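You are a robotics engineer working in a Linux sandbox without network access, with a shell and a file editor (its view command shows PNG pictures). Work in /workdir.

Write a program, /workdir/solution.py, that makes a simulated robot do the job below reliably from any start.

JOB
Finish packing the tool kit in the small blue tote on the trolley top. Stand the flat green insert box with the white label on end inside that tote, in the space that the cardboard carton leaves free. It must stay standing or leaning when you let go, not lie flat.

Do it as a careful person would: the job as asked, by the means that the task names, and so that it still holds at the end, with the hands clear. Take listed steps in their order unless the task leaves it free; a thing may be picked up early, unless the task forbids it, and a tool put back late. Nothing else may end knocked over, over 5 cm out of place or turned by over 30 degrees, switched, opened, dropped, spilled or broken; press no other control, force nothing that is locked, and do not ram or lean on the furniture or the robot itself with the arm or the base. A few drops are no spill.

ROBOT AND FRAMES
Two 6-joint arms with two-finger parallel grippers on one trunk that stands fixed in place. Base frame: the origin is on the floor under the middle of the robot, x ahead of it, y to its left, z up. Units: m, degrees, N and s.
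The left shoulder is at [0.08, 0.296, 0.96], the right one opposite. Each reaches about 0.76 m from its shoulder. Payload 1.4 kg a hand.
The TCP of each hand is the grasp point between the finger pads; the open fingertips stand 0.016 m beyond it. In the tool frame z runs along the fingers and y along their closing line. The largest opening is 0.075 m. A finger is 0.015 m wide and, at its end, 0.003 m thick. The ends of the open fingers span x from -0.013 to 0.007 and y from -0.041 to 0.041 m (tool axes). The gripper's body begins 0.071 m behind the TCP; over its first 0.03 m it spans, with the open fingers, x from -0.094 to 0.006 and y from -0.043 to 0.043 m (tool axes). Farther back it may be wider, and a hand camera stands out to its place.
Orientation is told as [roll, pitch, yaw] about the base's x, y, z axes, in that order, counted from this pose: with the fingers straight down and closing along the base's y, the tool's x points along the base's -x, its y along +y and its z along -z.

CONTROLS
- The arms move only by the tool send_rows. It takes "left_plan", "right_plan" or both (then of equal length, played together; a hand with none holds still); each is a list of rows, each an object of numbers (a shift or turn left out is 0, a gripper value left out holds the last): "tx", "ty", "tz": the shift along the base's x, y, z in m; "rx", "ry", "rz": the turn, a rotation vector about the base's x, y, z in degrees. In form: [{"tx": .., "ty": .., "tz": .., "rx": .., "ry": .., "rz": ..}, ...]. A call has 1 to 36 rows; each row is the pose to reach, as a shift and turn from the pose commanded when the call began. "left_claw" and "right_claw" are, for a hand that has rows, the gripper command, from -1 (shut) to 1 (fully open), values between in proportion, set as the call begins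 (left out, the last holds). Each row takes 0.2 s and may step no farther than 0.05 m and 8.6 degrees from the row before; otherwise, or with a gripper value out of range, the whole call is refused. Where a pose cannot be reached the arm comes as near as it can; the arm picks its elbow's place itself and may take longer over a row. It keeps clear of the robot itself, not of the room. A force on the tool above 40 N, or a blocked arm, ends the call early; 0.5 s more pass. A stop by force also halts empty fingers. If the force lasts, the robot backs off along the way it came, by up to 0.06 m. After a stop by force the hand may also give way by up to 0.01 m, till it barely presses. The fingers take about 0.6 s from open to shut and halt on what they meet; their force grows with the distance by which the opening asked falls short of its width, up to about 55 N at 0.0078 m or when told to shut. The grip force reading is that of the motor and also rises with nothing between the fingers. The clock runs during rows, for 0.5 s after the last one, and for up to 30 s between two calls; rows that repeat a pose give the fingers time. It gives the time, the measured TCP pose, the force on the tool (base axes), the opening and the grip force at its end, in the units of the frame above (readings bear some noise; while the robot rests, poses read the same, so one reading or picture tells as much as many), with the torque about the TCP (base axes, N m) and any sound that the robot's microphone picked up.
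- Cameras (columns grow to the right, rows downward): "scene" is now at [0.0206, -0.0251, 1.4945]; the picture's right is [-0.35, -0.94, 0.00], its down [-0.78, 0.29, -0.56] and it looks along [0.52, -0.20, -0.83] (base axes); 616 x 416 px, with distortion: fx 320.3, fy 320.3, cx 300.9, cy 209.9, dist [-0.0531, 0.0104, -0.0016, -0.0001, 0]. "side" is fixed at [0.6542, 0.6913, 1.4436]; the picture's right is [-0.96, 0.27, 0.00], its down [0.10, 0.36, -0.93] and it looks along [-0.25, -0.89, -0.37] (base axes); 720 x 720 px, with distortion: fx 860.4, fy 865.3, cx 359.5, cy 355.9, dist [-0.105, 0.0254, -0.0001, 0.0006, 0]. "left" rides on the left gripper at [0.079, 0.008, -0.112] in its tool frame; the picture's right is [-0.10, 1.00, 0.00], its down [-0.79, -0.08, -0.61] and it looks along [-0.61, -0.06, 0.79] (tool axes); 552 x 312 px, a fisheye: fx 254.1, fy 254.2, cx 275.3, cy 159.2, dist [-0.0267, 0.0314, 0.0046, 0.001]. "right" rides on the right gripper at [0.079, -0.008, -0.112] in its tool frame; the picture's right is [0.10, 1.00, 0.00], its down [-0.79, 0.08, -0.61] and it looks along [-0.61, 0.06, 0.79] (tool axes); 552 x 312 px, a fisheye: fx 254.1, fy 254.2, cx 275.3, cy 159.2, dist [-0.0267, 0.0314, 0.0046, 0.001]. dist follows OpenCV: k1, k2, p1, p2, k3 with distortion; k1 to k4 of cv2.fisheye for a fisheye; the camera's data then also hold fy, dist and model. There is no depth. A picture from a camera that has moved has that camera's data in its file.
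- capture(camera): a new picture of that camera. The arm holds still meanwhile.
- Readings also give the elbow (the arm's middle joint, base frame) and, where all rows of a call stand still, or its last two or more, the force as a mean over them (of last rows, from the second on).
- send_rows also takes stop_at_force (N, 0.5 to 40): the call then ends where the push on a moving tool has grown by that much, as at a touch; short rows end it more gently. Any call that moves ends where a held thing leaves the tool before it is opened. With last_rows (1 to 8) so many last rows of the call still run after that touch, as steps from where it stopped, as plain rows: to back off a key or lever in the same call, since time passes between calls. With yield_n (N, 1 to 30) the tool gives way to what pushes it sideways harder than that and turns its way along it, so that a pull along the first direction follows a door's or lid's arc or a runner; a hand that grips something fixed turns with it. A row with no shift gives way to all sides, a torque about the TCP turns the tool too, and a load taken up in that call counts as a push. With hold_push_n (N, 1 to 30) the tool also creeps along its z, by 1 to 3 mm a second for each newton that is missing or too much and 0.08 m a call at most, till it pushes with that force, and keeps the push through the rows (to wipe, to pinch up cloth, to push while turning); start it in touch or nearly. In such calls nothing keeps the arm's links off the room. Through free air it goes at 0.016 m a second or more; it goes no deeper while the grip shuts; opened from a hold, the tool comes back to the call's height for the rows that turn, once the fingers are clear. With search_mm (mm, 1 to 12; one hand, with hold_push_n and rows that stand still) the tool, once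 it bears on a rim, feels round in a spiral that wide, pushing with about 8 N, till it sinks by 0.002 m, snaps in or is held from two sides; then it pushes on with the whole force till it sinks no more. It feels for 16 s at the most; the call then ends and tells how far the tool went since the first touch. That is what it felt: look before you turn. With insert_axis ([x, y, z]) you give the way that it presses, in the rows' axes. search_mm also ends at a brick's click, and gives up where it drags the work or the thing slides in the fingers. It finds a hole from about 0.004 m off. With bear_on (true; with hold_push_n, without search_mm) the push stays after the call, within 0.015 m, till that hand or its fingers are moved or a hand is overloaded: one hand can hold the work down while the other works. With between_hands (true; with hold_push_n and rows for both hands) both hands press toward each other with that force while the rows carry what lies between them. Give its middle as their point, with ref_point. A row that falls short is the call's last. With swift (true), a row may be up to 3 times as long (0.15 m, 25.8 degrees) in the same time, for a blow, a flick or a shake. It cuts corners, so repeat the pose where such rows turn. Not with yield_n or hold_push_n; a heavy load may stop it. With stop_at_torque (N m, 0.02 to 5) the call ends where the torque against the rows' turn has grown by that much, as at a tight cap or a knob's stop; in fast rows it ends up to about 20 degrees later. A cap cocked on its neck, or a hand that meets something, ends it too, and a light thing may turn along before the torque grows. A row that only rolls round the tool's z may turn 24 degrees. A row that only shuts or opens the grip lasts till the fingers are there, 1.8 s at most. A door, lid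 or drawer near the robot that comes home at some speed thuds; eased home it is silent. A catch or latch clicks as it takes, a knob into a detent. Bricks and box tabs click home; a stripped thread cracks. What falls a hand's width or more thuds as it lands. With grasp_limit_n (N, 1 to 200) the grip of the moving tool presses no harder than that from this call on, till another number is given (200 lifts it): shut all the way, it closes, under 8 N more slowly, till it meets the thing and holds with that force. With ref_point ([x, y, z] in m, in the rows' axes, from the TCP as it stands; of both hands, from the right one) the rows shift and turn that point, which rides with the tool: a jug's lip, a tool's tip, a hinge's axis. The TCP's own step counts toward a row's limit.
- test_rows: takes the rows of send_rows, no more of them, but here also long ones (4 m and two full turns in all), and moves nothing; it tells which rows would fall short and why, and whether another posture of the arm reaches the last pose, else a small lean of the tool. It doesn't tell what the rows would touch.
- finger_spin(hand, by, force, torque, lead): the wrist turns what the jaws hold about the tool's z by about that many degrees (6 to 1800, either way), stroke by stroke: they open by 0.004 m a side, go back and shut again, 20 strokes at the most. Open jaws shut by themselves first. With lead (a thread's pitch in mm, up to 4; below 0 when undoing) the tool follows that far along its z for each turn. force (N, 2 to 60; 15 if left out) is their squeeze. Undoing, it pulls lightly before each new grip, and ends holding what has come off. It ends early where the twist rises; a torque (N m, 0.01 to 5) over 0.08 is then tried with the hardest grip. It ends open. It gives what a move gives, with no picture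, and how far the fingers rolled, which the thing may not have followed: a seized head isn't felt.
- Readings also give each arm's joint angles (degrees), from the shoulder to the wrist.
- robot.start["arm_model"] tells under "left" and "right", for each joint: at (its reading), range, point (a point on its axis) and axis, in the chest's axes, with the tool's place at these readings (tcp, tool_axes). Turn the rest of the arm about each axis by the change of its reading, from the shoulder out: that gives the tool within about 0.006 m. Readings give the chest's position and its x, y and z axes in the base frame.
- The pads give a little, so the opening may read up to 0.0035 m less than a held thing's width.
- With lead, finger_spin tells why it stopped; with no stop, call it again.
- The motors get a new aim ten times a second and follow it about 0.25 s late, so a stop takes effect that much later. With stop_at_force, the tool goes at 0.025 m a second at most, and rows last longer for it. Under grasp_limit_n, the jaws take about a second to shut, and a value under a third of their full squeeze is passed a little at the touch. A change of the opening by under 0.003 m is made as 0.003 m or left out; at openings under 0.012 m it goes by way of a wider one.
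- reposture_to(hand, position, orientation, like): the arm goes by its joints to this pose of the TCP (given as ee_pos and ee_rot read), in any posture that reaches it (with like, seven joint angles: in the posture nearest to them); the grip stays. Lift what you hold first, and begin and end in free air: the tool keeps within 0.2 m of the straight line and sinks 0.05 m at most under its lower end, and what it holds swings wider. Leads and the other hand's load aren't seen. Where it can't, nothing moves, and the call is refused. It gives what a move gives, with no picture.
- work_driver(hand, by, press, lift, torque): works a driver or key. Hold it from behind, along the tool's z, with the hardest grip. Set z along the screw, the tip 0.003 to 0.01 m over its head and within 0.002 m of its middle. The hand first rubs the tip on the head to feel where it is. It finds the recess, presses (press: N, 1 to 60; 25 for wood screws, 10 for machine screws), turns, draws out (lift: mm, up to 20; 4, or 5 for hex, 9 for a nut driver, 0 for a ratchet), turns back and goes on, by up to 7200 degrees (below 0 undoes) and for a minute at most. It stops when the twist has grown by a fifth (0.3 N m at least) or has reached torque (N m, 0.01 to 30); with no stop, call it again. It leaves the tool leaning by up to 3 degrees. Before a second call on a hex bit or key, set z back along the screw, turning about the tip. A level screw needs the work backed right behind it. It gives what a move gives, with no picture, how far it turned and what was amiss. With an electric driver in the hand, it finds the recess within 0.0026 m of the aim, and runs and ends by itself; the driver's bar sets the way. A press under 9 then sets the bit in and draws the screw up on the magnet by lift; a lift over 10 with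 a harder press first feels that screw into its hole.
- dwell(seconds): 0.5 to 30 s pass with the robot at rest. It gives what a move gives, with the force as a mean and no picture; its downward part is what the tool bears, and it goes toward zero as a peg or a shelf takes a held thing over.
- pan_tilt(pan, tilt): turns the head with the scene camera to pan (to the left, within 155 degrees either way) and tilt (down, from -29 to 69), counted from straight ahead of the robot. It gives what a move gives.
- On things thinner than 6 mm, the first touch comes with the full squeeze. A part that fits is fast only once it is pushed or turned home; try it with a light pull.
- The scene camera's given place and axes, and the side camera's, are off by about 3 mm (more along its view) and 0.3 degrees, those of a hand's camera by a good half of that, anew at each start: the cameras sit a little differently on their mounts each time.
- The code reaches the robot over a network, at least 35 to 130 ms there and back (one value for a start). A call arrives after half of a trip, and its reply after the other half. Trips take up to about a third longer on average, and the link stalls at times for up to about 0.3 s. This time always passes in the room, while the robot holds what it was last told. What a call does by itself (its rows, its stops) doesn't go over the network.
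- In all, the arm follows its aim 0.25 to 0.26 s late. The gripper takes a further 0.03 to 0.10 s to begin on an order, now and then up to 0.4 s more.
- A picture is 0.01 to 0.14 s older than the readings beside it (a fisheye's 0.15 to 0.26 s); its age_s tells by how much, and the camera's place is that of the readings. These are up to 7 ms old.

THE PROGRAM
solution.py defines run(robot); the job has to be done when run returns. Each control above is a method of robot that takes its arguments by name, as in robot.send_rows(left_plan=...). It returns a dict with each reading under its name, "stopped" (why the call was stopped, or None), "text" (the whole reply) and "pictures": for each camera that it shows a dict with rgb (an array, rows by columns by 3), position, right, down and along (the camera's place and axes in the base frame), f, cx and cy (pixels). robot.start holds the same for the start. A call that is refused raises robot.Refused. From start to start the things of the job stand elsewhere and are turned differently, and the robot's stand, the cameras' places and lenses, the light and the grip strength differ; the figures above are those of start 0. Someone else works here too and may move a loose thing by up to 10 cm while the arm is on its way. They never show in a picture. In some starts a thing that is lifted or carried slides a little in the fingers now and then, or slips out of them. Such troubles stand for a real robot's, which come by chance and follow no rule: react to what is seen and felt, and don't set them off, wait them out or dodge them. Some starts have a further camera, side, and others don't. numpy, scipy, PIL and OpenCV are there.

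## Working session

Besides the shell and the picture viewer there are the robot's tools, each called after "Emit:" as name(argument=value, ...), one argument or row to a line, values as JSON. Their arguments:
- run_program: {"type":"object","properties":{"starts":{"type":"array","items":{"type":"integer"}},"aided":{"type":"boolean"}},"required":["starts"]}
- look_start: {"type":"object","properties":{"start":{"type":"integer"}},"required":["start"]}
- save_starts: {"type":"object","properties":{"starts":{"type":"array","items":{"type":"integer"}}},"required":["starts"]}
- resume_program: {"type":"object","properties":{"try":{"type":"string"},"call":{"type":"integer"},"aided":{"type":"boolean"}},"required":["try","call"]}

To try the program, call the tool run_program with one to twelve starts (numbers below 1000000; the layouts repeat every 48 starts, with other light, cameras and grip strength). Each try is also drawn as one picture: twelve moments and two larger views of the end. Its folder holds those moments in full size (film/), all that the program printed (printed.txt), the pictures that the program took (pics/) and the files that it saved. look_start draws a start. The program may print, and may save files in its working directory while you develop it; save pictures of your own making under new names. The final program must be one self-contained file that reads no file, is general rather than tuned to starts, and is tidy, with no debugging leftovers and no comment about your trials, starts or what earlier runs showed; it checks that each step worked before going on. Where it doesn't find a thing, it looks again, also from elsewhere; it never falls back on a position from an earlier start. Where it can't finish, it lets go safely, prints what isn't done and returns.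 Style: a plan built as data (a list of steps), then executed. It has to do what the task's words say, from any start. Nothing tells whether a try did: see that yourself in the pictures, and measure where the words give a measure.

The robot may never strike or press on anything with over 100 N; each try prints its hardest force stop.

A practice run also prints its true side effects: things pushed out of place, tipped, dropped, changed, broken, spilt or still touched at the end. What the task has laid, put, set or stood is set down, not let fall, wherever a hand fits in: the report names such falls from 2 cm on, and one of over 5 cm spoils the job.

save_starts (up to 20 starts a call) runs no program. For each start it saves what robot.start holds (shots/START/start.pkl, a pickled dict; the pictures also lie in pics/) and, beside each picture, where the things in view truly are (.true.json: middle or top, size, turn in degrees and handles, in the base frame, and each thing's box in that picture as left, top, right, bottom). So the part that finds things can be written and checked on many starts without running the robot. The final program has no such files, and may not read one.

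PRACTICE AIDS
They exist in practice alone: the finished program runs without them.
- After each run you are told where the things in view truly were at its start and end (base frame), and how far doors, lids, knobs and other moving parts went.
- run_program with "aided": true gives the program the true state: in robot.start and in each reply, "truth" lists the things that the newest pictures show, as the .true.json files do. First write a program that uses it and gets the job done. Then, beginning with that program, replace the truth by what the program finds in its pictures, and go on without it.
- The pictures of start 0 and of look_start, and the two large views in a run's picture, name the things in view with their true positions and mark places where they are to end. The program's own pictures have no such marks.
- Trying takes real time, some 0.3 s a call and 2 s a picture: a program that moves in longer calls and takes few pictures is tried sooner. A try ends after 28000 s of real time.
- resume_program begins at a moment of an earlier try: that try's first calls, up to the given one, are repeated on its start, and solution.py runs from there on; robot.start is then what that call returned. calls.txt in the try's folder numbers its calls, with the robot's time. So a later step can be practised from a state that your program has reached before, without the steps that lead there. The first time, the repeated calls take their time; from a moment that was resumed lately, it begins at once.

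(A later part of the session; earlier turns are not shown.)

View /workdir/m14438.png

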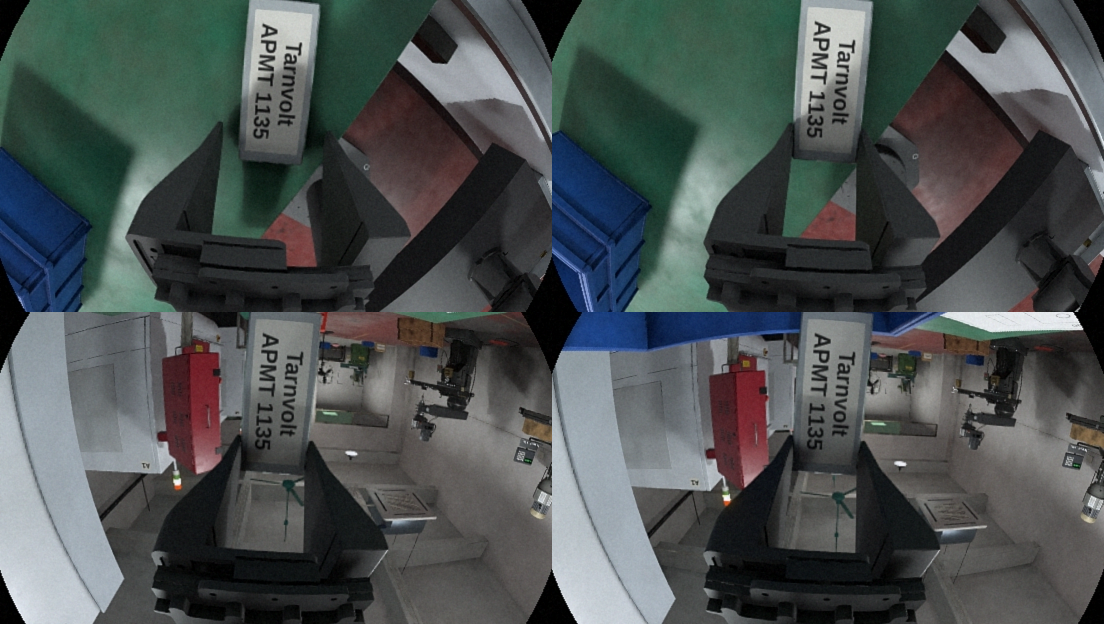

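```bash
cd /workdir && wc -l src/*.py && cat src/e_steps.py
```

```text
   94 src/a_head.py
  336 src/b_vision.py
  270 src/c_arm.py
  233 src/d_plan.py
  421 src/e_steps.py
   38 src/z_dev.py
   43 src/z_exp.py
   22 src/z_tmp.py
 1457 total
# --------------------------------------------------------------- the steps

PARK = np.array([-6.0, -28, 85, 75, 90, 0])
HEAD_VIEWS = [(-15, 48), (-32, 44), (5, 52)]
LOOKOUTS = np.array([(-22, 18, 85, 10, 62, -105), (0, 20, 65, 40, 90, -95)])
GRIP_FORCE, DRAG_FORCE = 20, 7
DRAG_PUSH = 0.035
GOOD_FIT, CLOSE_FIT = 0.6, 0.82
CAMERA_ERROR = 0.01

# How far a pose may be from where it is expected (three shifts, three turns).
IN_SIGHT = (0.02, 0.02, 0.008, 4, 4, 10)
SEEN_AGAIN = (0.006, 0.006, 0.006, 1.5, 1.5, 3)
IN_THE_FINGERS = (0.012, 0.002, 0.008, 2, 15, 4)
HALF_HIDDEN = (0.012, 0.002, 0.004, 0.05, 0.05, 0.05)
FOUND_BEFORE = (0.003, 0.003, 0.003, 1, 1, 1)
READING_ERROR = (0.012, 0.012, 0.012, 5, 5, 5)
STRAY_COST = (4, 4, 4, 0.01, 0.01, 0.01)


class Job:
    """What is known of the work place, and the steps that act on it.

    seen is the box's pose as the hand's camera finds it, grip the tool's pose
    in the box's frame and way_out the pose from which the hand entered the tote.
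    """

    def __init__(self, robot):
        self.robot, self.hand = robot, Hand(robot)
        self.room = self.label_up = self.move = None
        self.seen = self.face = self.grip = self.stand = self.way_out = None
        self.holding = self.done = False
        self.tried = []

    # Looking round

    def park(self):
        hand = self.hand
        if hand.joints[2] < ELBOW_BEND:
            hand.reposture(PARK)
        if self.room is None and hand.pose[2, 3] < TOP + 0.1:
            hand.glide(shift(-0.02, 0, TOP + 0.1 - hand.pose[2, 3]) @ hand.pose, 0.03)
        hand.travel(self.room, PARK)

    def head_views(self):
        """Pictures of the top from the head, each of which renews the room."""
        for pan, tilt in HEAD_VIEWS:
            self.robot.pan_tilt(pan=pan, tilt=tilt)
            picture = self.hand.look("scene")
            top, tote = find_top(picture), find_tote(picture)
            carton = tote is not None and find_carton(picture, tote)
            if top is not None and carton:
                self.room = Room(top, tote, carton, find_clutter(picture, top), self.tried)
                yield picture

    def hand_views(self):
        """Pictures from the hand of what the tote hides from the head."""
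        x, y, _ = self.room.tote[:3, 3] - BASE
        for joints in LOOKOUTS + (np.degrees(np.arctan2(y, x)), 0, 0, 0, 0, 0):
            self.hand.travel(self.room, joints, right_claw=1)
            picture = self.hand.look("right")
            tote, share = fit_tote(picture, self.room.tote, READING_ERROR, 30)
            note('lookout', share, difference(tote, self.room.tote))
            yield seen_from(picture, tote @ inv(self.room.tote)) if share > 0.5 else picture

    def choose_from(self, picture, spread):
        """Choose the next move if the picture shows the box on the top; tells whether it does."""
        found = find_box(picture, self.room, spread)
        if found:
            box, self.label_up = found
            self.move = choose_move(self.room, box)
            note('MOVE', self.move.kind, self.label_up, self.move.box[:2, 3], heading(self.move.box), self.move.grip[:3, 3], self.move.grip[:3, 2], self.move.goal is not None and self.move.goal[:2, 3])
        return bool(found)

    def survey(self):
        """See that the box stands in the tote, or else find it and choose the next move."""
        for picture in self.head_views():
            if self.stand is not None:
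                self.done = shows_box(picture, resting_boxes(self.room, self.stand.wall))
            if self.done or self.choose_from(picture, ON_THE_TOP):
                return
        if self.room is None:
            raise Trouble("the tote with its carton is not to be seen")
        if not any(self.choose_from(picture, IN_SIGHT) for picture in self.hand_views()):
            raise Trouble("the box is not to be seen lying on the top")

    # Reaching for the box

    def go_over(self):
        pose = self.move.box @ self.move.grip
        self.tried.append(pose)
        self.hand.camera_offset = np.zeros(3)
        joints, _ = solve_arm(backed_off(pose, LOOK_FROM))
        self.hand.travel(self.room, joints, right_claw=claw(self.move.opening))

    def sight(self):
        """Find the box with the hand's camera and remember the look of its face."""
        picture, box = self.hand.look("right"), self.move.box
        x, y, _ = box[:3, 3]
        guesses = list(shift(z=np.linspace(-0.018, 0.018, 7)) @ box)
        for height in (TOP, TOP - 0.01, TOP + 0.01):
            for guess in match_box(picture, height, (x - 0.1, x + 0.1, y - 0.1, y + 0.1), self.label_up, 0.4):
                guesses.append(guess if guess[:3, 0] @ box[:3, 0] > 0 else guess @ turn("z", 180))
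        fits = [fit_box(picture, guess, self.label_up, IN_SIGHT, 10) for guess in guesses]
        self.seen, share = max(fits, key=lambda fit: fit[1] - norm(difference(fit[0], box) * STRAY_COST))
        note('sight', share, difference(self.seen, box))
        if share < GOOD_FIT or not small(difference(self.seen, box), 0.03, 15):
            raise Trouble("the box is not where it was")
        self.face = Face(self.label_up, face_view(picture, self.seen, self.label_up))

    def approach(self, distance, tolerance):
        """Bring the fingers to a distance from their place on the box."""
        goal = backed_off(self.seen @ self.move.grip, distance)
        self.hand.settle(within_reach(goal, self.move.box @ self.move.grip, FINGERTIPS), tolerance)

    def see_again(self):
        """Track the box, and correct the camera by the fingertips, which cannot be lower than the top."""
        hand = self.hand
        guesses = shift(z=(0, -0.004, 0.004, -0.008, 0.008)) @ self.seen
        seen, fit = track_face(hand.look("right"), self.face, guesses, SEEN_AGAIN)
        note('miss', fit, (inv(seen) @ self.hand.pose @ FINGERTIPS - self.move.grip @ FINGERTIPS)[:3, 3], difference(seen, self.move.box))
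        if fit < GOOD_FIT or norm((seen - self.seen)[:3, 3]) > 0.015:
            raise Trouble("the box is not where it was")
        height = place(inv(seen) @ hand.pose, hand_balls(hand.opening)[:4, :3])[:, 2].min() + BOX[2] / 2
        note('height', height, hand.touches)
        if height < (CAMERA_ERROR if hand.touches else 0):
            hand.camera_offset += height * hand.pose[2, :3]
            seen = shift(z=height) @ seen
        self.seen, self.grip = seen, inv(seen) @ hand.pose

    def close_in(self, distance, tolerance):
        """Approach the box and see it again from there."""
        self.approach(distance, tolerance)
        self.see_again()

    def straddle(self):
        for _ in range(3):
            self.close_in(0, 0.0015)
            miss = np.abs(((self.grip - self.move.grip) @ FINGERTIPS)[:3, 3])
            if np.all(miss < (0.004, 0.004, 0.002)):
                return
        if np.any(miss > (0.008, 0.008, 0.005)):
            raise Trouble("the fingers do not get to the box")

    def feel_top(self):
        """Set the fingertips on the top, which gives the deepest hold."""
        if not self.hand.touches:
            self.hand.settle(shift(z=-0.006) @ self.hand.pose)
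            self.see_again()

    def press(self):
        """Bear down on the lid without creeping along it; an arm stretched far feels little, but stalls."""
        hand, spot = self.hand, self.hand.pose
        for _ in range(12):
            if hand.upward_force > DRAG_FORCE or hand.push > DRAG_PUSH:
                return
            hand.glide(shift(z=(hand.pose - spot)[2, 3] - 0.005) @ spot)
        raise Trouble("the fingers feel no box under them")

    def drag(self, share):
        """Draw the box this share of the way to its goal."""
        way = share * (self.move.goal - self.move.box)[:2, 3]
        note('pressed', self.hand.pose[:3, 3], self.hand.reading['right_ft_force'])
        self.hand.glide(shift(*way, -0.003) @ self.hand.pose, 0.008)

    # Holding the box

    @property
    def held_box(self):
        return self.hand.pose @ inv(self.grip)

    def holds(self):
        return self.holding and abs(self.hand.opening - BOX[1]) < 0.005

    def check_hold(self):
        if not self.holds():
            raise Trouble("the box is not in the fingers")

    def grasp(self):
        self.hand.jaws(0, grasp_limit_n=GRIP_FORCE)
        self.holding, self.grip = True, squared(self.grip)
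        self.check_hold()
        self.tried.clear()

    def lift(self):
        """Raise the box a little, and away from whatever it lies near."""
        ways = shift(*grid((0, -0.008, 0.008), (0, -0.008, 0.008)), 0.021)
        leeway = np.minimum(self.room.leeway(ways @ self.hand.pose, BOX[1]),
                            self.room.box_gap(ways @ self.held_box))
        self.hand.settle(ways[np.argmax(np.minimum(leeway, 0.015))] @ self.hand.pose, 0.008, 0.01)
        self.check_hold()

    def measure_grip(self):
        """See how the box sits in the fingers, where it may have slid; returns the picture."""
        self.check_hold()
        picture = self.hand.look("right")
        near, before = seen_from(picture, self.hand.pose), inv(self.grip)
        if np.isfinite(face_view(near, before, self.label_up)).mean() > 0.7:
            held, fit = track_face(near, self.face, turn("y", (0, -15, 15, -30, 30)) @ before, IN_THE_FINGERS)
        else:
            held, fit = track_face(near, self.face, [before], HALF_HIDDEN)
        note('held', fit, difference(held, before), inv(held)[:3, 3], np.isfinite(face_view(near, held, self.label_up)).mean())
        if fit < GOOD_FIT:
            raise Trouble("the box has turned in the fingers")
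        # The plain underside tells the pose too coarsely for small changes.
        if self.label_up or not small(difference(held, before), 0.006, 7):
            self.grip = inv(held)
        return picture

    def check_grip(self):
        """Make sure that the fingers still have a good hold, and remember how that looks."""
        near = seen_from(self.measure_grip(), self.hand.pose)
        self.face = Face(self.label_up, face_view(near, inv(self.grip), self.label_up))
        along, _, up = (self.grip @ FINGERTIPS)[:3, 3]
        if up > 0.002 or along > BOX[0] / 2 - 0.003:
            raise Trouble("the box has slid to the fingertips")

    def let_go(self, opening):
        self.hand.jaws(opening)
        self.holding = False

    def back_off(self):
        self.hand.glide(backed_off(self.hand.pose, LOOK_FROM))

    # Laying the box on the top

    def choose_place(self):
        """Choose where to lay the held box for a new grip."""
        places = resting_places(self.room, self.move.box, upright_grips(self.room))
        fitting = places[approach_leeway(self.room, places @ squared(self.move.grip), GRIP_OPENING) > 0.012]
        self.move = self.move._replace(goal=fitting[0] if len(fitting) else self.move.box)

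    def laid(self, height):
        """The tool's pose with the box as flat as may be and its lowest corner at height over its goal."""
        goal, held = self.move.goal, inv(self.grip)
        pose = within_reach(goal @ self.grip, goal @ squared(self.move.grip), held)
        top = TOP + (self.seen - self.move.box)[2, 3]
        return shift(z=top + height - lowest_corner(pose @ held)) @ pose

    def carry(self):
        """Bring the box just over its goal, keeping it low where the way is free."""
        over = self.laid(0.018)
        stops = low_way(self.room, self.hand.pose, over, self.grip)
        note('low way', stops and len(stops))
        if stops is None:
            self.hand.travel(self.room, solve_arm(over)[0], self.grip)
        for pose in stops or []:
            self.hand.glide(pose)
            self.check_hold()

    def set_down(self):
        self.hand.settle(self.laid(0.012), 0.003)
        self.hand.glide(shift(z=-0.015) @ self.hand.pose, 0.005)
        self.hand.ease_off()

    def sink(self):
        """Lower the box where it is until it bears on something."""
        self.hand.glide(shift(z=TOP - lowest_corner(self.held_box)) @ self.hand.pose, 0.005, stop_at_force=20)
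        self.hand.ease_off()

    # Standing the box in the tote

    def plan_stand(self, walls, least):
        stand = choose_stand(self.room, self.grip, walls, least)
        if stand is None:
            raise Trouble("the box cannot be stood from this grip")
        self.stand = stand
        note('stand', stand.wall, stand.leeway, 'tilt', tiltof(self.move.grip), tiltof(self.grip), (inv(self.room.tote) @ stand.final @ FOOT)[:2, 3], np.degrees(np.arccos((inv(self.room.tote) @ stand.final)[2, 2])))

    def tip_upright(self):
        self.plan_stand(WALLS, 0.002)
        self.hand.travel(self.room, solve_arm(self.stand.above @ self.grip)[0], self.grip)
        self.way_out = self.hand.pose

    def check_tote(self):
        """Make sure that the tote has stayed, and keep clear of wherever the carton is now."""
        picture = self.hand.look("scene")
        tote, share = fit_tote(picture, self.room.tote, ON_THE_TOP, 5)
        note('check tote', share, difference(tote, self.room.tote))
        if share < 0.35:
            raise Trouble("the tote is not where it was")
        carton = self.room.carton + (find_carton(picture, tote) or ())
        self.room = self.room._replace(carton=(min(carton), max(carton)))

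    def lower(self, share):
        """Lower the box part of the way, then see where the tote truly is from the hand."""
        self.plan_stand([self.stand.wall], 0)
        box = nudged(self.stand.above, share * difference(self.stand.final, self.stand.above))
        self.hand.settle(box @ self.grip, 0.006, 0.01)
        picture = self.measure_grip()
        tote, fit = fit_tote(picture, self.room.tote, FOUND_BEFORE, 45)
        if fit < CLOSE_FIT:
            tote, fit = fit_tote(picture, self.room.tote, READING_ERROR, 45)
        note('tote', fit, difference(tote, self.room.tote))
        if fit > GOOD_FIT:
            self.room = self.room._replace(tote=tote)

    def touch_down(self):
        """Set the foot on the floor; where it strays on the way down, aim off and do it again."""
        self.plan_stand([self.stand.wall], 0)
        aim = foot = self.stand.final @ FOOT
        grip = inv(FOOT) @ self.grip
        for _ in range(3):
            self.hand.settle(shift(z=0.008) @ aim @ grip, 0.003, 0.01)
            self.hand.glide(shift(z=-0.001) @ aim @ grip, 0.005)
            self.hand.ease_off()
            self.check_hold()
            miss = difference(self.held_box @ FOOT, foot)
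            note('foot miss', miss)
            stray = miss * (1, 1, 0, 1, 1, 1)
            if small(stray, 0.007, 3):
                break
            aim = nudged(aim, -0.7 * stray)
        if abs(miss[2]) > 0.012 or not small(stray, 0.012, 5):
            raise Trouble("the foot does not get to its place")
        note('down', (inv(self.room.tote) @ self.held_box @ FOOT)[:3, 3], np.degrees(np.arccos((inv(self.room.tote) @ self.held_box)[2, 2]))); self.hand.look("right")

    def draw_back(self):
        self.hand.glide(self.hand.pose @ shift(z=-0.035), 0.008)

    def rise(self):
        """Leave the tote the way the hand came in."""
        self.hand.glide(self.way_out, 0.01)
        self.way_out = None


# --------------------------------------------------------------- the plans

MOST_MOVES = 30

Step = namedtuple("Step", "title action arguments", defaults=[()])

BACK_OFF = Step("back off", Job.back_off)
OPEN = Step("open the fingers", Job.let_go, [RELEASE_OPENING])
RISE = Step("rise out of the tote", Job.rise)
STRADDLE = Step("bring the fingers round it", Job.straddle)
FEEL_TOP = Step("feel for the top", Job.feel_top)

LOOKING = [Step("move the arm out of the view", Job.park),
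           Step("find the box and a move for it", Job.survey)]

REACHING = [Step("go over the box", Job.go_over),
            Step("find it with the hand's camera", Job.sight),
            Step("close in on it", Job.close_in, [0.022, 0.004])]

HOOKING = [Step("reach down behind it", Job.approach, [0, 0.002]),
           Step("draw it nearer", Job.drag, [1]),
           BACK_OFF]

DRAGGING = [Step("bring the fingertips to its lid", Job.approach, [0, 0.002]),
            Step("bear on the lid", Job.press),
            Step("drag the box half of the way", Job.drag, [0.5]),
            Step("bear on the lid anew", Job.press),
            Step("drag it the rest of the way", Job.drag, [0.5]),
            BACK_OFF]

PICKING = [Step("grasp the box", Job.grasp),
           Step("lift it", Job.lift)]

LAYING = [Step("carry the box to a free place", Job.carry),
          Step("set it down", Job.set_down),
          Step("let go", Job.let_go, [GRIP_OPENING]),
          BACK_OFF]

STANDING = [Step("check the grip", Job.check_grip),
            Step("tip it upright over the tote", Job.tip_upright),
            Step("check the grip again", Job.check_grip),
            Step("check the tote", Job.check_tote),
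            Step("dip its foot into the tote", Job.lower, [0.35]),
            Step("lower it further", Job.lower, [0.6]),
            Step("set its foot on the floor", Job.touch_down),
            Step("let it lean on the wall", Job.let_go, [RELEASE_OPENING]),
            Step("draw the fingers back", Job.draw_back),
            RISE]

LETTING_GO = [Step("lower the box where it is", Job.sink),
              OPEN,
              BACK_OFF]

PLANS = {"hook": REACHING + HOOKING,
         "drag": REACHING + DRAGGING,
         "carry": REACHING + [STRADDLE] + PICKING + LAYING,
         "stand": REACHING + [STRADDLE, FEEL_TOP] + PICKING + STANDING}


def recovery_plan(job):
    """The steps that free the hand after a trouble, with the box set down first if it is held."""
    rise = [] if job.way_out is None else [RISE]
    if job.holds():
        return rise + [Step("choose a free place", Job.choose_place)] + LAYING
    return ([OPEN] if job.holding else []) + (rise or [BACK_OFF])


def execute(job, plan):
    """Run the steps up to the first that fails; tells whether all worked."""
    for title, action, arguments in plan:
        try:
            action(job, *arguments)
            note('STEP', title, job)
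        except (Trouble, job.robot.Refused) as trouble:
            print(f"Trouble: could not {title}: {trouble}")
            note('', job.hand.look("scene") is None, job.hand.look("right") is None)
            return False
    return True


def recover(job):
    if not any(execute(job, recovery_plan(job)) for _ in range(3)) and job.holding:
        execute(job, LETTING_GO)


def run(robot):
    job, moves = Job(robot), 0
    while any(execute(job, LOOKING) for _ in range(2)) and not job.done and moves < MOST_MOVES:
        moves += 1
        if not execute(job, PLANS[job.move.kind]):
            recover(job)
    if job.done:
        print("The job is done: the insert box stands on end in the tote.")
    else:
        print("Not done: the insert box is not seen standing in the tote.")
```

```bash
cd /workdir && cat src/d_plan.py src/a_head.py; cat mk.sh mkfinal.sh
```

```text
# ------------------------------------------------------- choosing the moves

GRIP_OPENING = 0.062
RELEASE_OPENING = 0.054
DRAG_OPENING = 0.014
END_GRIP = 0.031
LOOK_FROM = 0.05
CARTON_GAP = 0.004
FINGERTIPS = shift(z=TIP)
FOOT = shift(-BOX[0] / 2, 0, -BOX[2] / 2)
WALLS = (0, 90, 180, 270)

# A move takes the box at a pose with a grip (the tool's pose in the box's frame) to a goal on the top.
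Move = namedtuple("Move", "kind box grip opening goal")
# A stand leans the box on one wall of the tote, coming from a pose above it.
Stand = namedtuple("Stand", "wall above final leeway")


def grip_on_box(end=0.0, along=0.0, tilt=0.0, twist=0.0, roll=0.0, opening=GRIP_OPENING, height=0.001):
    """Tool poses in the box's frame, with the lowest fingertip at height over the top.

    end turns the whole about the box's upright, along moves the fingers away
    from the middle and tilt points them toward the hand's camera.
    """
    attitude = turn("z", twist) @ turn("x", roll) @ turn("y", 180 + np.asarray(tilt)) @ shift(z=-TIP)
    lowest = place(attitude, hand_balls(opening)[:4, :3])[..., 2].min(-1)
    return turn("z", end) @ shift(along, 0, height - BOX[2] / 2 - lowest) @ attitude


def backed_off(pose, distance):
    """The tool drawn up from the top and a little toward its camera, which then sees the whole box."""
    way = pose[..., :3, 0] * (0.4, 0.4, 0) + (0, 0, 1)
    way *= distance / norm(way, axis=-1, keepdims=True)
    return shift(*np.moveaxis(way, -1, 0)) @ pose


def squared(grip):
    """The grip once the fingers have shut and turned the box into line with them."""
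    x, y = grip[:2, 1] * np.sign(grip[1, 1])
    return shift(grip[0, 3]) @ turn("z", np.degrees(np.arctan2(x, y))) @ shift(*-grip[:2, 3]) @ grip


def approach_leeway(room, poses, opening):
    """The leeway at tool poses and on the way to them; none where the like has been tried twice in vain."""
    leeway = np.minimum(room.leeway(poses, opening), room.leeway(backed_off(poses, LOOK_FROM), opening))
    tries = sum(norm((poses - pose) * (1, 1, 1, 12), axis=(-2, -1)) < 0.5 for pose in room.tried)
    return np.where(tries < 2, leeway, 0)


def within_reach(goal, planned, pivot):
    """The goal, turned about a frame on the tool toward the planned attitude as far as the reach asks."""
    spin = difference(planned, goal) * (0, 0, 0, 1, 1, 1)
    poses = np.array([nudged(goal @ pivot, spin * share) for share in (0, 0.4, 0.7, 1)]) @ inv(pivot)
    return poses[np.argmax(np.minimum(solve_arm(poses)[1], 0.006))]


def low_way(room, start, goal, grip):
    """The stops of a way that keeps the held box near the top, or None."""
    shifted = nudged(start, difference(goal, start) * (1, 1, 1, 0, 0, 0))
    for stops in ([goal], [shifted, goal]):
        poses = np.concatenate([between(a, b, 20) for a, b in zip([start] + stops, stops)])
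        joints, ease = solve_arm(poses)
        gaps = room.clearance(joints, BOX[1], grip)
        if (ease[1:].min() > 0 and np.abs(np.diff(joints, axis=0)).max() < 25
                and gaps.min() > min(0.008, gaps[0] - 0.002)):
            return stops
    return None


def leaning_box(tote, wall, along, lean, foot_to_wall):
    """Poses of the box with its back to a wall of the tote and its top leaning that way."""
    depth = np.where(wall % 180 == 0, *TOTE_INSIDE) / 2
    foot = tote @ turn("z", wall) @ shift(depth - foot_to_wall, along, TOTE_FLOOR - TOP)
    return foot @ turn("y", lean - 90) @ inv(FOOT)


def resting_boxes(room, wall):
    """The poses in which the box stands on end beside the carton, leaning on this wall."""
    along, lean = grid(np.arange(-0.08, 0.081, 0.004), (8, 14, 20, 26))
    boxes = leaning_box(room.tote, wall, along, lean, BOX[0] * np.sin(np.radians(lean)))
    return boxes[room.box_gap(boxes) > -0.004]


def choose_stand(room, grip, walls=WALLS, least=0.005):
    """Where a box in this grip is best stood, with the pose above it to start from, or None.

    It is let go past its tipping point, so that it sinks against the wall, and
    with its foot near enough to the wall not to slide away.
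    """
    wall, along, lean, foot_to_wall = grid(walls, np.arange(-0.05, 0.051, 0.005),
                                           (15.5, 17, 18.5), (0.031, 0.034))
    boxes = leaning_box(room.tote, wall, along, lean, foot_to_wall)
    length = place(inv(room.tote), boxes[:, :3, 3])[:, 0]
    beside = np.maximum(room.carton[0] - length, length - room.carton[1]) - BOX[1] / 2 - CARTON_GAP
    leeway = np.minimum(room.leeway(boxes @ grip, RELEASE_OPENING), beside / 2)
    best_on_wall = np.where(wall[:, None] == wall, leeway, -np.inf).max(1)
    merit = (np.minimum(leeway, 0.009) + np.minimum(best_on_wall, 0.009) + 0.05 * beside
             - 0.001 * np.abs(lean - 17) - 0.8 * foot_to_wall)
    for k in [k for k in np.argsort(-merit) if leeway[k] > least][:4]:
        facing = room.tote @ turn("z", wall[k])
        facing[:3, 3] = (boxes[k] @ grip)[:3, 3]
        back, raised, swung = grid((0.015, 0.03, 0.045), (0, 7, 14), (0, -10, 10))
        starts = (facing @ shift(-back, 0, TOTE[2] + 0.02) @ turn("z", swung) @ turn("y", -raised)
                  @ inv(facing) @ boxes[k])
        ways = np.array([between(start, boxes[k], 12) for start in starts])
        gaps = np.minimum(room.leeway(ways @ grip, BOX[1]), room.box_gap(ways) + 0.012)
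        ease = np.minimum(gaps, np.linspace(0.02, 0.01, 12)) - np.linspace(0.02, 0.01, 12)
        best = np.argmax(ease.min(1) - 0.02 * back - 1e-4 * (raised + np.abs(swung)))
        if gaps[best].min() > least:
            return Stand(wall[k], starts[best], boxes[k], min(gaps[best].min(), leeway[k]))
    return None


def upright_grips(room):
    """Grips near either end from which the box can be stood in the tote with reach to spare."""
    tilts, leeway = np.arange(12, 25, 2.5), 0
    for farther, weight in ((0, 2), (0.018, 1)):
        there = room._replace(tote=shift(farther) @ room.tote)
        stands = [choose_stand(there, grip_on_box(0, END_GRIP, tilt), least=0.002) for tilt in tilts]
        leeway += weight * np.array([min(stand.leeway, 0.008) if stand else 0 for stand in stands])
    if leeway.max() <= 0:
        raise Trouble("no wall of the tote can be reached")
    end, tilt = grid((0, 180), tilts[leeway >= 0.9 * leeway.max()])
    return grip_on_box(end, END_GRIP, tilt)[np.argsort(np.abs(tilt - 19))]


def carrying_grips():
    """Grips for setting the box down elsewhere, the surest first."""
    end, along, tilt, twist, roll = grid((0, 180), (0, -0.018, -0.033, 0.018, 0.033), np.arange(-40, 21, 10),
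                                         (0, -10, 10, -20, 20), (0, -6, 6))
    cost = 150 * np.abs(along) + 0.1 * np.abs(tilt + 10) + 0.4 * np.abs(twist) + 1.2 * np.abs(roll)
    return grip_on_box(end, along, tilt, twist, roll)[np.argsort(cost)]


def lies_free(room, poses, gap):
    """Whether boxes at these poses lie well on the top and by a gap away from all else."""
    on_top = np.array([min(map(room.on_top, corners)) for corners in place(poses, cuboid(BOX)[:4])])
    return (on_top > 0.025) & (room.box_gap(poses) > gap)


def resting_places(room, box, grips):
    """Free places on the top where one of the grips is easy, the best and nearest first."""
    x, y, yaw = grid(np.arange(0.32, 0.58, 0.025), np.arange(-0.42, 0.0, 0.025), np.arange(0, 360, 15))
    places = shift(x, y, TOP + BOX[2] / 2) @ turn("z", yaw)
    places = places[lies_free(room, places, 0.035)]
    leeway = np.max([approach_leeway(room, places @ grip, GRIP_OPENING) for grip in grips], axis=0)
    cost = (-np.minimum(leeway, 0.032) + 0.03 * norm(places[:, :3, 3] - box[:3, 3], axis=1)
            - 0.003 * places[:, :3, 0] @ box[:3, 0])
    return places[[k for k in np.argsort(cost) if leeway[k] > 0.02]]


def choose_carry(room, box, final_grips):
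    """A grip and a place to set the box down where a final grip is easy, or None."""
    places, grips = resting_places(room, box, final_grips), carrying_grips()
    here = approach_leeway(room, box @ grips, GRIP_OPENING)
    for wanted in (0.018, 0.009):
        for grip in grips[here > wanted][:40]:
            fits = approach_leeway(room, places @ squared(grip), GRIP_OPENING) > 0.015
            if fits.any():
                return Move("carry", box, grip, GRIP_OPENING, places[fits][0])
    return None


def dragging_grips(way, hooked):
    """Fingertip poses, with their costs, that move the box along a way told in its own frame.

    Hooked fingers reach down behind the box. The others bear on its lid, which
    asks for less reach but counts on friction.
    """
    spots = (0.012, 0.018, 0.024) if hooked else (0, -0.018, 0.018, -0.034, 0.034)
    end, spot, tilt, roll = grid(np.arange(0, 360, 15), spots, np.arange(-45, 1, 9),
                                 (0, -12, 12, -24, 24, -40, 40, -55, 55))
    cost = 0.2 * np.abs(spot) + 2e-4 * np.abs(roll) + 1e-4 * np.abs(tilt + 16)
    if not hooked:
        return shift(spot) @ grip_on_box(end, 0, tilt, 0, roll, DRAG_OPENING, BOX[2] + 0.004), cost
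    side = np.argmax(np.abs(way) / BOX[:2])
    behind = np.outer(-way, BOX[side] / 2 / abs(way[side]) + spot)
    grips = shift(*behind) @ grip_on_box(end, 0, tilt, 0, roll, DRAG_OPENING, 0.003)
    clear = outside(place(grips, hand_balls(DRAG_OPENING)[:, :3]), BOX / 2).min(-1) > 0.003
    clear &= abs(way[side]) > 0.8
    return grips[clear], (cost + 0.006 * np.abs(grips[:, side, 1]))[clear]


def hidden_share(room, poses, box):
    """For tool poses, the share of the lid's corners that the hand's camera cannot see."""
    corners = place(box, LID_CORNERS[4:])
    rays = np.linspace(place(poses, CAMERA[None]), corners, 30)
    off_picture = place(inv(poses), corners)[..., 0] > CAMERA[0] - 0.015
    return np.mean(off_picture | (room.distance(rays).min(0) < 0.001), axis=-1)


def choose_drag(room, box):
    """Fingertips on the box and a place to drag it to where it is easier to take, or None.

    Bearing on the lid and hooking behind the box take turns.
    """
    way, stroke = grid(np.radians(np.arange(0, 360, 22.5)), (0.04, 0.07, 0.10))
    goals = shift(stroke * np.cos(way), stroke * np.sin(way)) @ box
    gaps = room.box_gap(np.array([between(box, goal, 5) for goal in goals])).min(1)
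    gap = room.box_gap(box) - 0.002
    free = (gaps > min(gap, 0.013)) & lies_free(room, goals, np.clip(gap, 0.015, 0.04))
    later = carrying_grips()[:250]
    now, *merit = (min(approach_leeway(room, pose @ later, GRIP_OPENING).max(), 0.028)
                   for pose in [box, *goals[free]])
    ranked = [goals[free][k] for k in np.argsort(0.05 * stroke[free] - merit) if merit[k] > now + 0.004]
    hook_first = len(room.tried) % 2 == 1
    for hooked, goal in product((hook_first, not hook_first), ranked):
        way = (goal - box)[:3, 3] @ box[:3, :2]
        grips, cost = dragging_grips(way / norm(way), hooked)
        leeway = approach_leeway(room, box @ grips, DRAG_OPENING)
        grips, cost, leeway = (part[leeway > 0.004] for part in (grips, cost, leeway))
        cost = cost + 0.03 * hidden_share(room, backed_off(box @ grips, LOOK_FROM), box)
        leeway = np.minimum(leeway, room.leeway(between(box, goal, 5)[1:, None] @ grips, DRAG_OPENING).min(0))
        if np.any(leeway > 0.004):
            best = np.argmax(np.where(leeway > 0.004, np.minimum(leeway, 0.02) - cost, -np.inf))
            return Move("hook" if hooked else "drag", box, grips[best], DRAG_OPENING, goal)
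    return None


def choose_move(room, box):
    """Stand the box in the tote if it lies right for that, else bring it to lie better."""
    grips = upright_grips(room)
    leeway = approach_leeway(room, box @ grips, GRIP_OPENING)
    if leeway.max() > 0.012:
        grip = grips[np.argmax(np.minimum(leeway, 0.018))]
        end_for_end = turn("z", 0 if grip[0, 3] > 0 else 180)
        return Move("stand", box @ end_for_end, end_for_end @ grip, GRIP_OPENING, None)
    move = choose_carry(room, box, grips) or choose_drag(room, box)
    if move is None:
        raise Trouble("the box lies out of reach")
    return move


"""Stand the insert box on end in the tote, leaning on a wall beside the carton.

The right hand takes the lying box across its width near one end, tips it
upright, sets its foot on the tote's floor and lets it lean on the wall. A box
that lies where this grip is out of reach is first dragged nearer or set down
again at a better place. Each round looks, chooses a move and runs its plan, a
list of steps (see the end of the file), until the box is seen to stand.

Poses are 4 x 4 matrices in the base frame. Units are metres and degrees.
"""
from collections import namedtuple
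from itertools import product

import cv2
import numpy as np
from numpy.linalg import inv, norm
from scipy.spatial.transform import Rotation

# The work place. The box's frame has x along it and z out of its label.
TOP = 0.900
BOX = np.array([0.096, 0.040, 0.013])
LID = np.array([0.094, 0.038, 0.0055])
TOTE = np.array([0.200, 0.140, 0.100])
RIM = np.array([0.208, 0.148, 0.008])
TOTE_INSIDE = np.array([0.194, 0.134])
TOTE_FLOOR = TOP + 0.005
CARTON_HEIGHT = 0.040


# ---------------------------------------------------------------- geometry

def turn(axis, angle):
    """Poses that turn about one axis; angle may be an array."""
    a = np.radians(angle)
    i, j = {"x": (1, 2), "y": (2, 0), "z": (0, 1)}[axis]
    pose = np.tile(np.eye(4), np.shape(a) + (1, 1))
    pose[..., i, i] = pose[..., j, j] = np.cos(a)
    pose[..., j, i] = np.sin(a)
    pose[..., i, j] = -np.sin(a)
    return pose


def shift(x=0.0, y=0.0, z=0.0):
    """Poses that only shift; the arguments may be arrays."""
    offset = np.stack(np.broadcast_arrays(x, y, z), axis=-1)
    pose = np.tile(np.eye(4), offset.shape[:-1] + (1, 1))
    pose[..., :3, 3] = offset
    return pose


def place(pose, points):
    """Points given in a frame (or in many), told in its parent frame."""
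    return points @ np.swapaxes(pose[..., :3, :3], -1, -2) + pose[..., None, :3, 3]


def nudged(pose, change):
    """The pose shifted by change[:3] and turned on the spot by change[3:]."""
    new = pose.copy()
    new[:3, :3] = Rotation.from_rotvec(change[3:], degrees=True).as_matrix() @ pose[:3, :3]
    new[:3, 3] += change[:3]
    return new


def difference(pose, origin):
    """The change that nudges origin onto pose."""
    spin = Rotation.from_matrix(pose[:3, :3] @ origin[:3, :3].T).as_rotvec(degrees=True)
    return np.r_[pose[:3, 3] - origin[:3, 3], spin]


def small(change, distance, angle):
    return norm(change[:3]) < distance and norm(change[3:]) < angle


def between(start, goal, count):
    """Poses on the straight way from start to goal, both included."""
    change = difference(goal, start)
    return np.array([nudged(start, change * share) for share in np.linspace(0, 1, count)])


def grid(*ranges):
    """All combinations of the ranges, as one array for each of them."""
    return np.array(list(product(*ranges)), float).T


def cuboid(size, centre=(0, 0, 0)):
    """The four lower and the four upper corners."""
    ring = [(-1, -1), (1, -1), (1, 1), (-1, 1)]
    return np.array([(x, y, z) for z in (-1, 1) for x, y in ring]) * np.divide(size, 2) + centre


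def lowest_corner(box):
    return place(box, cuboid(BOX))[:, 2].min()


cd /workdir; cat src/a_head.py src/b_vision.py src/c_arm.py src/d_plan.py src/e_steps.py src/z_dev.py > solution.py; python -c "exec(open('solution.py').read())"
cd /workdir; python - <<'P'
parts=[open(f'src/{f}.py').read() for f in ('a_head','b_vision','c_arm','d_plan','e_steps')]
parts=[''.join(l for l in p.splitlines(True) if not l.strip().startswith('note(')).strip('\n') for p in parts]
open('solution.py','w').write('\n\n\n'.join(parts)+'\n')
exec(open('solution.py').read())
P
```

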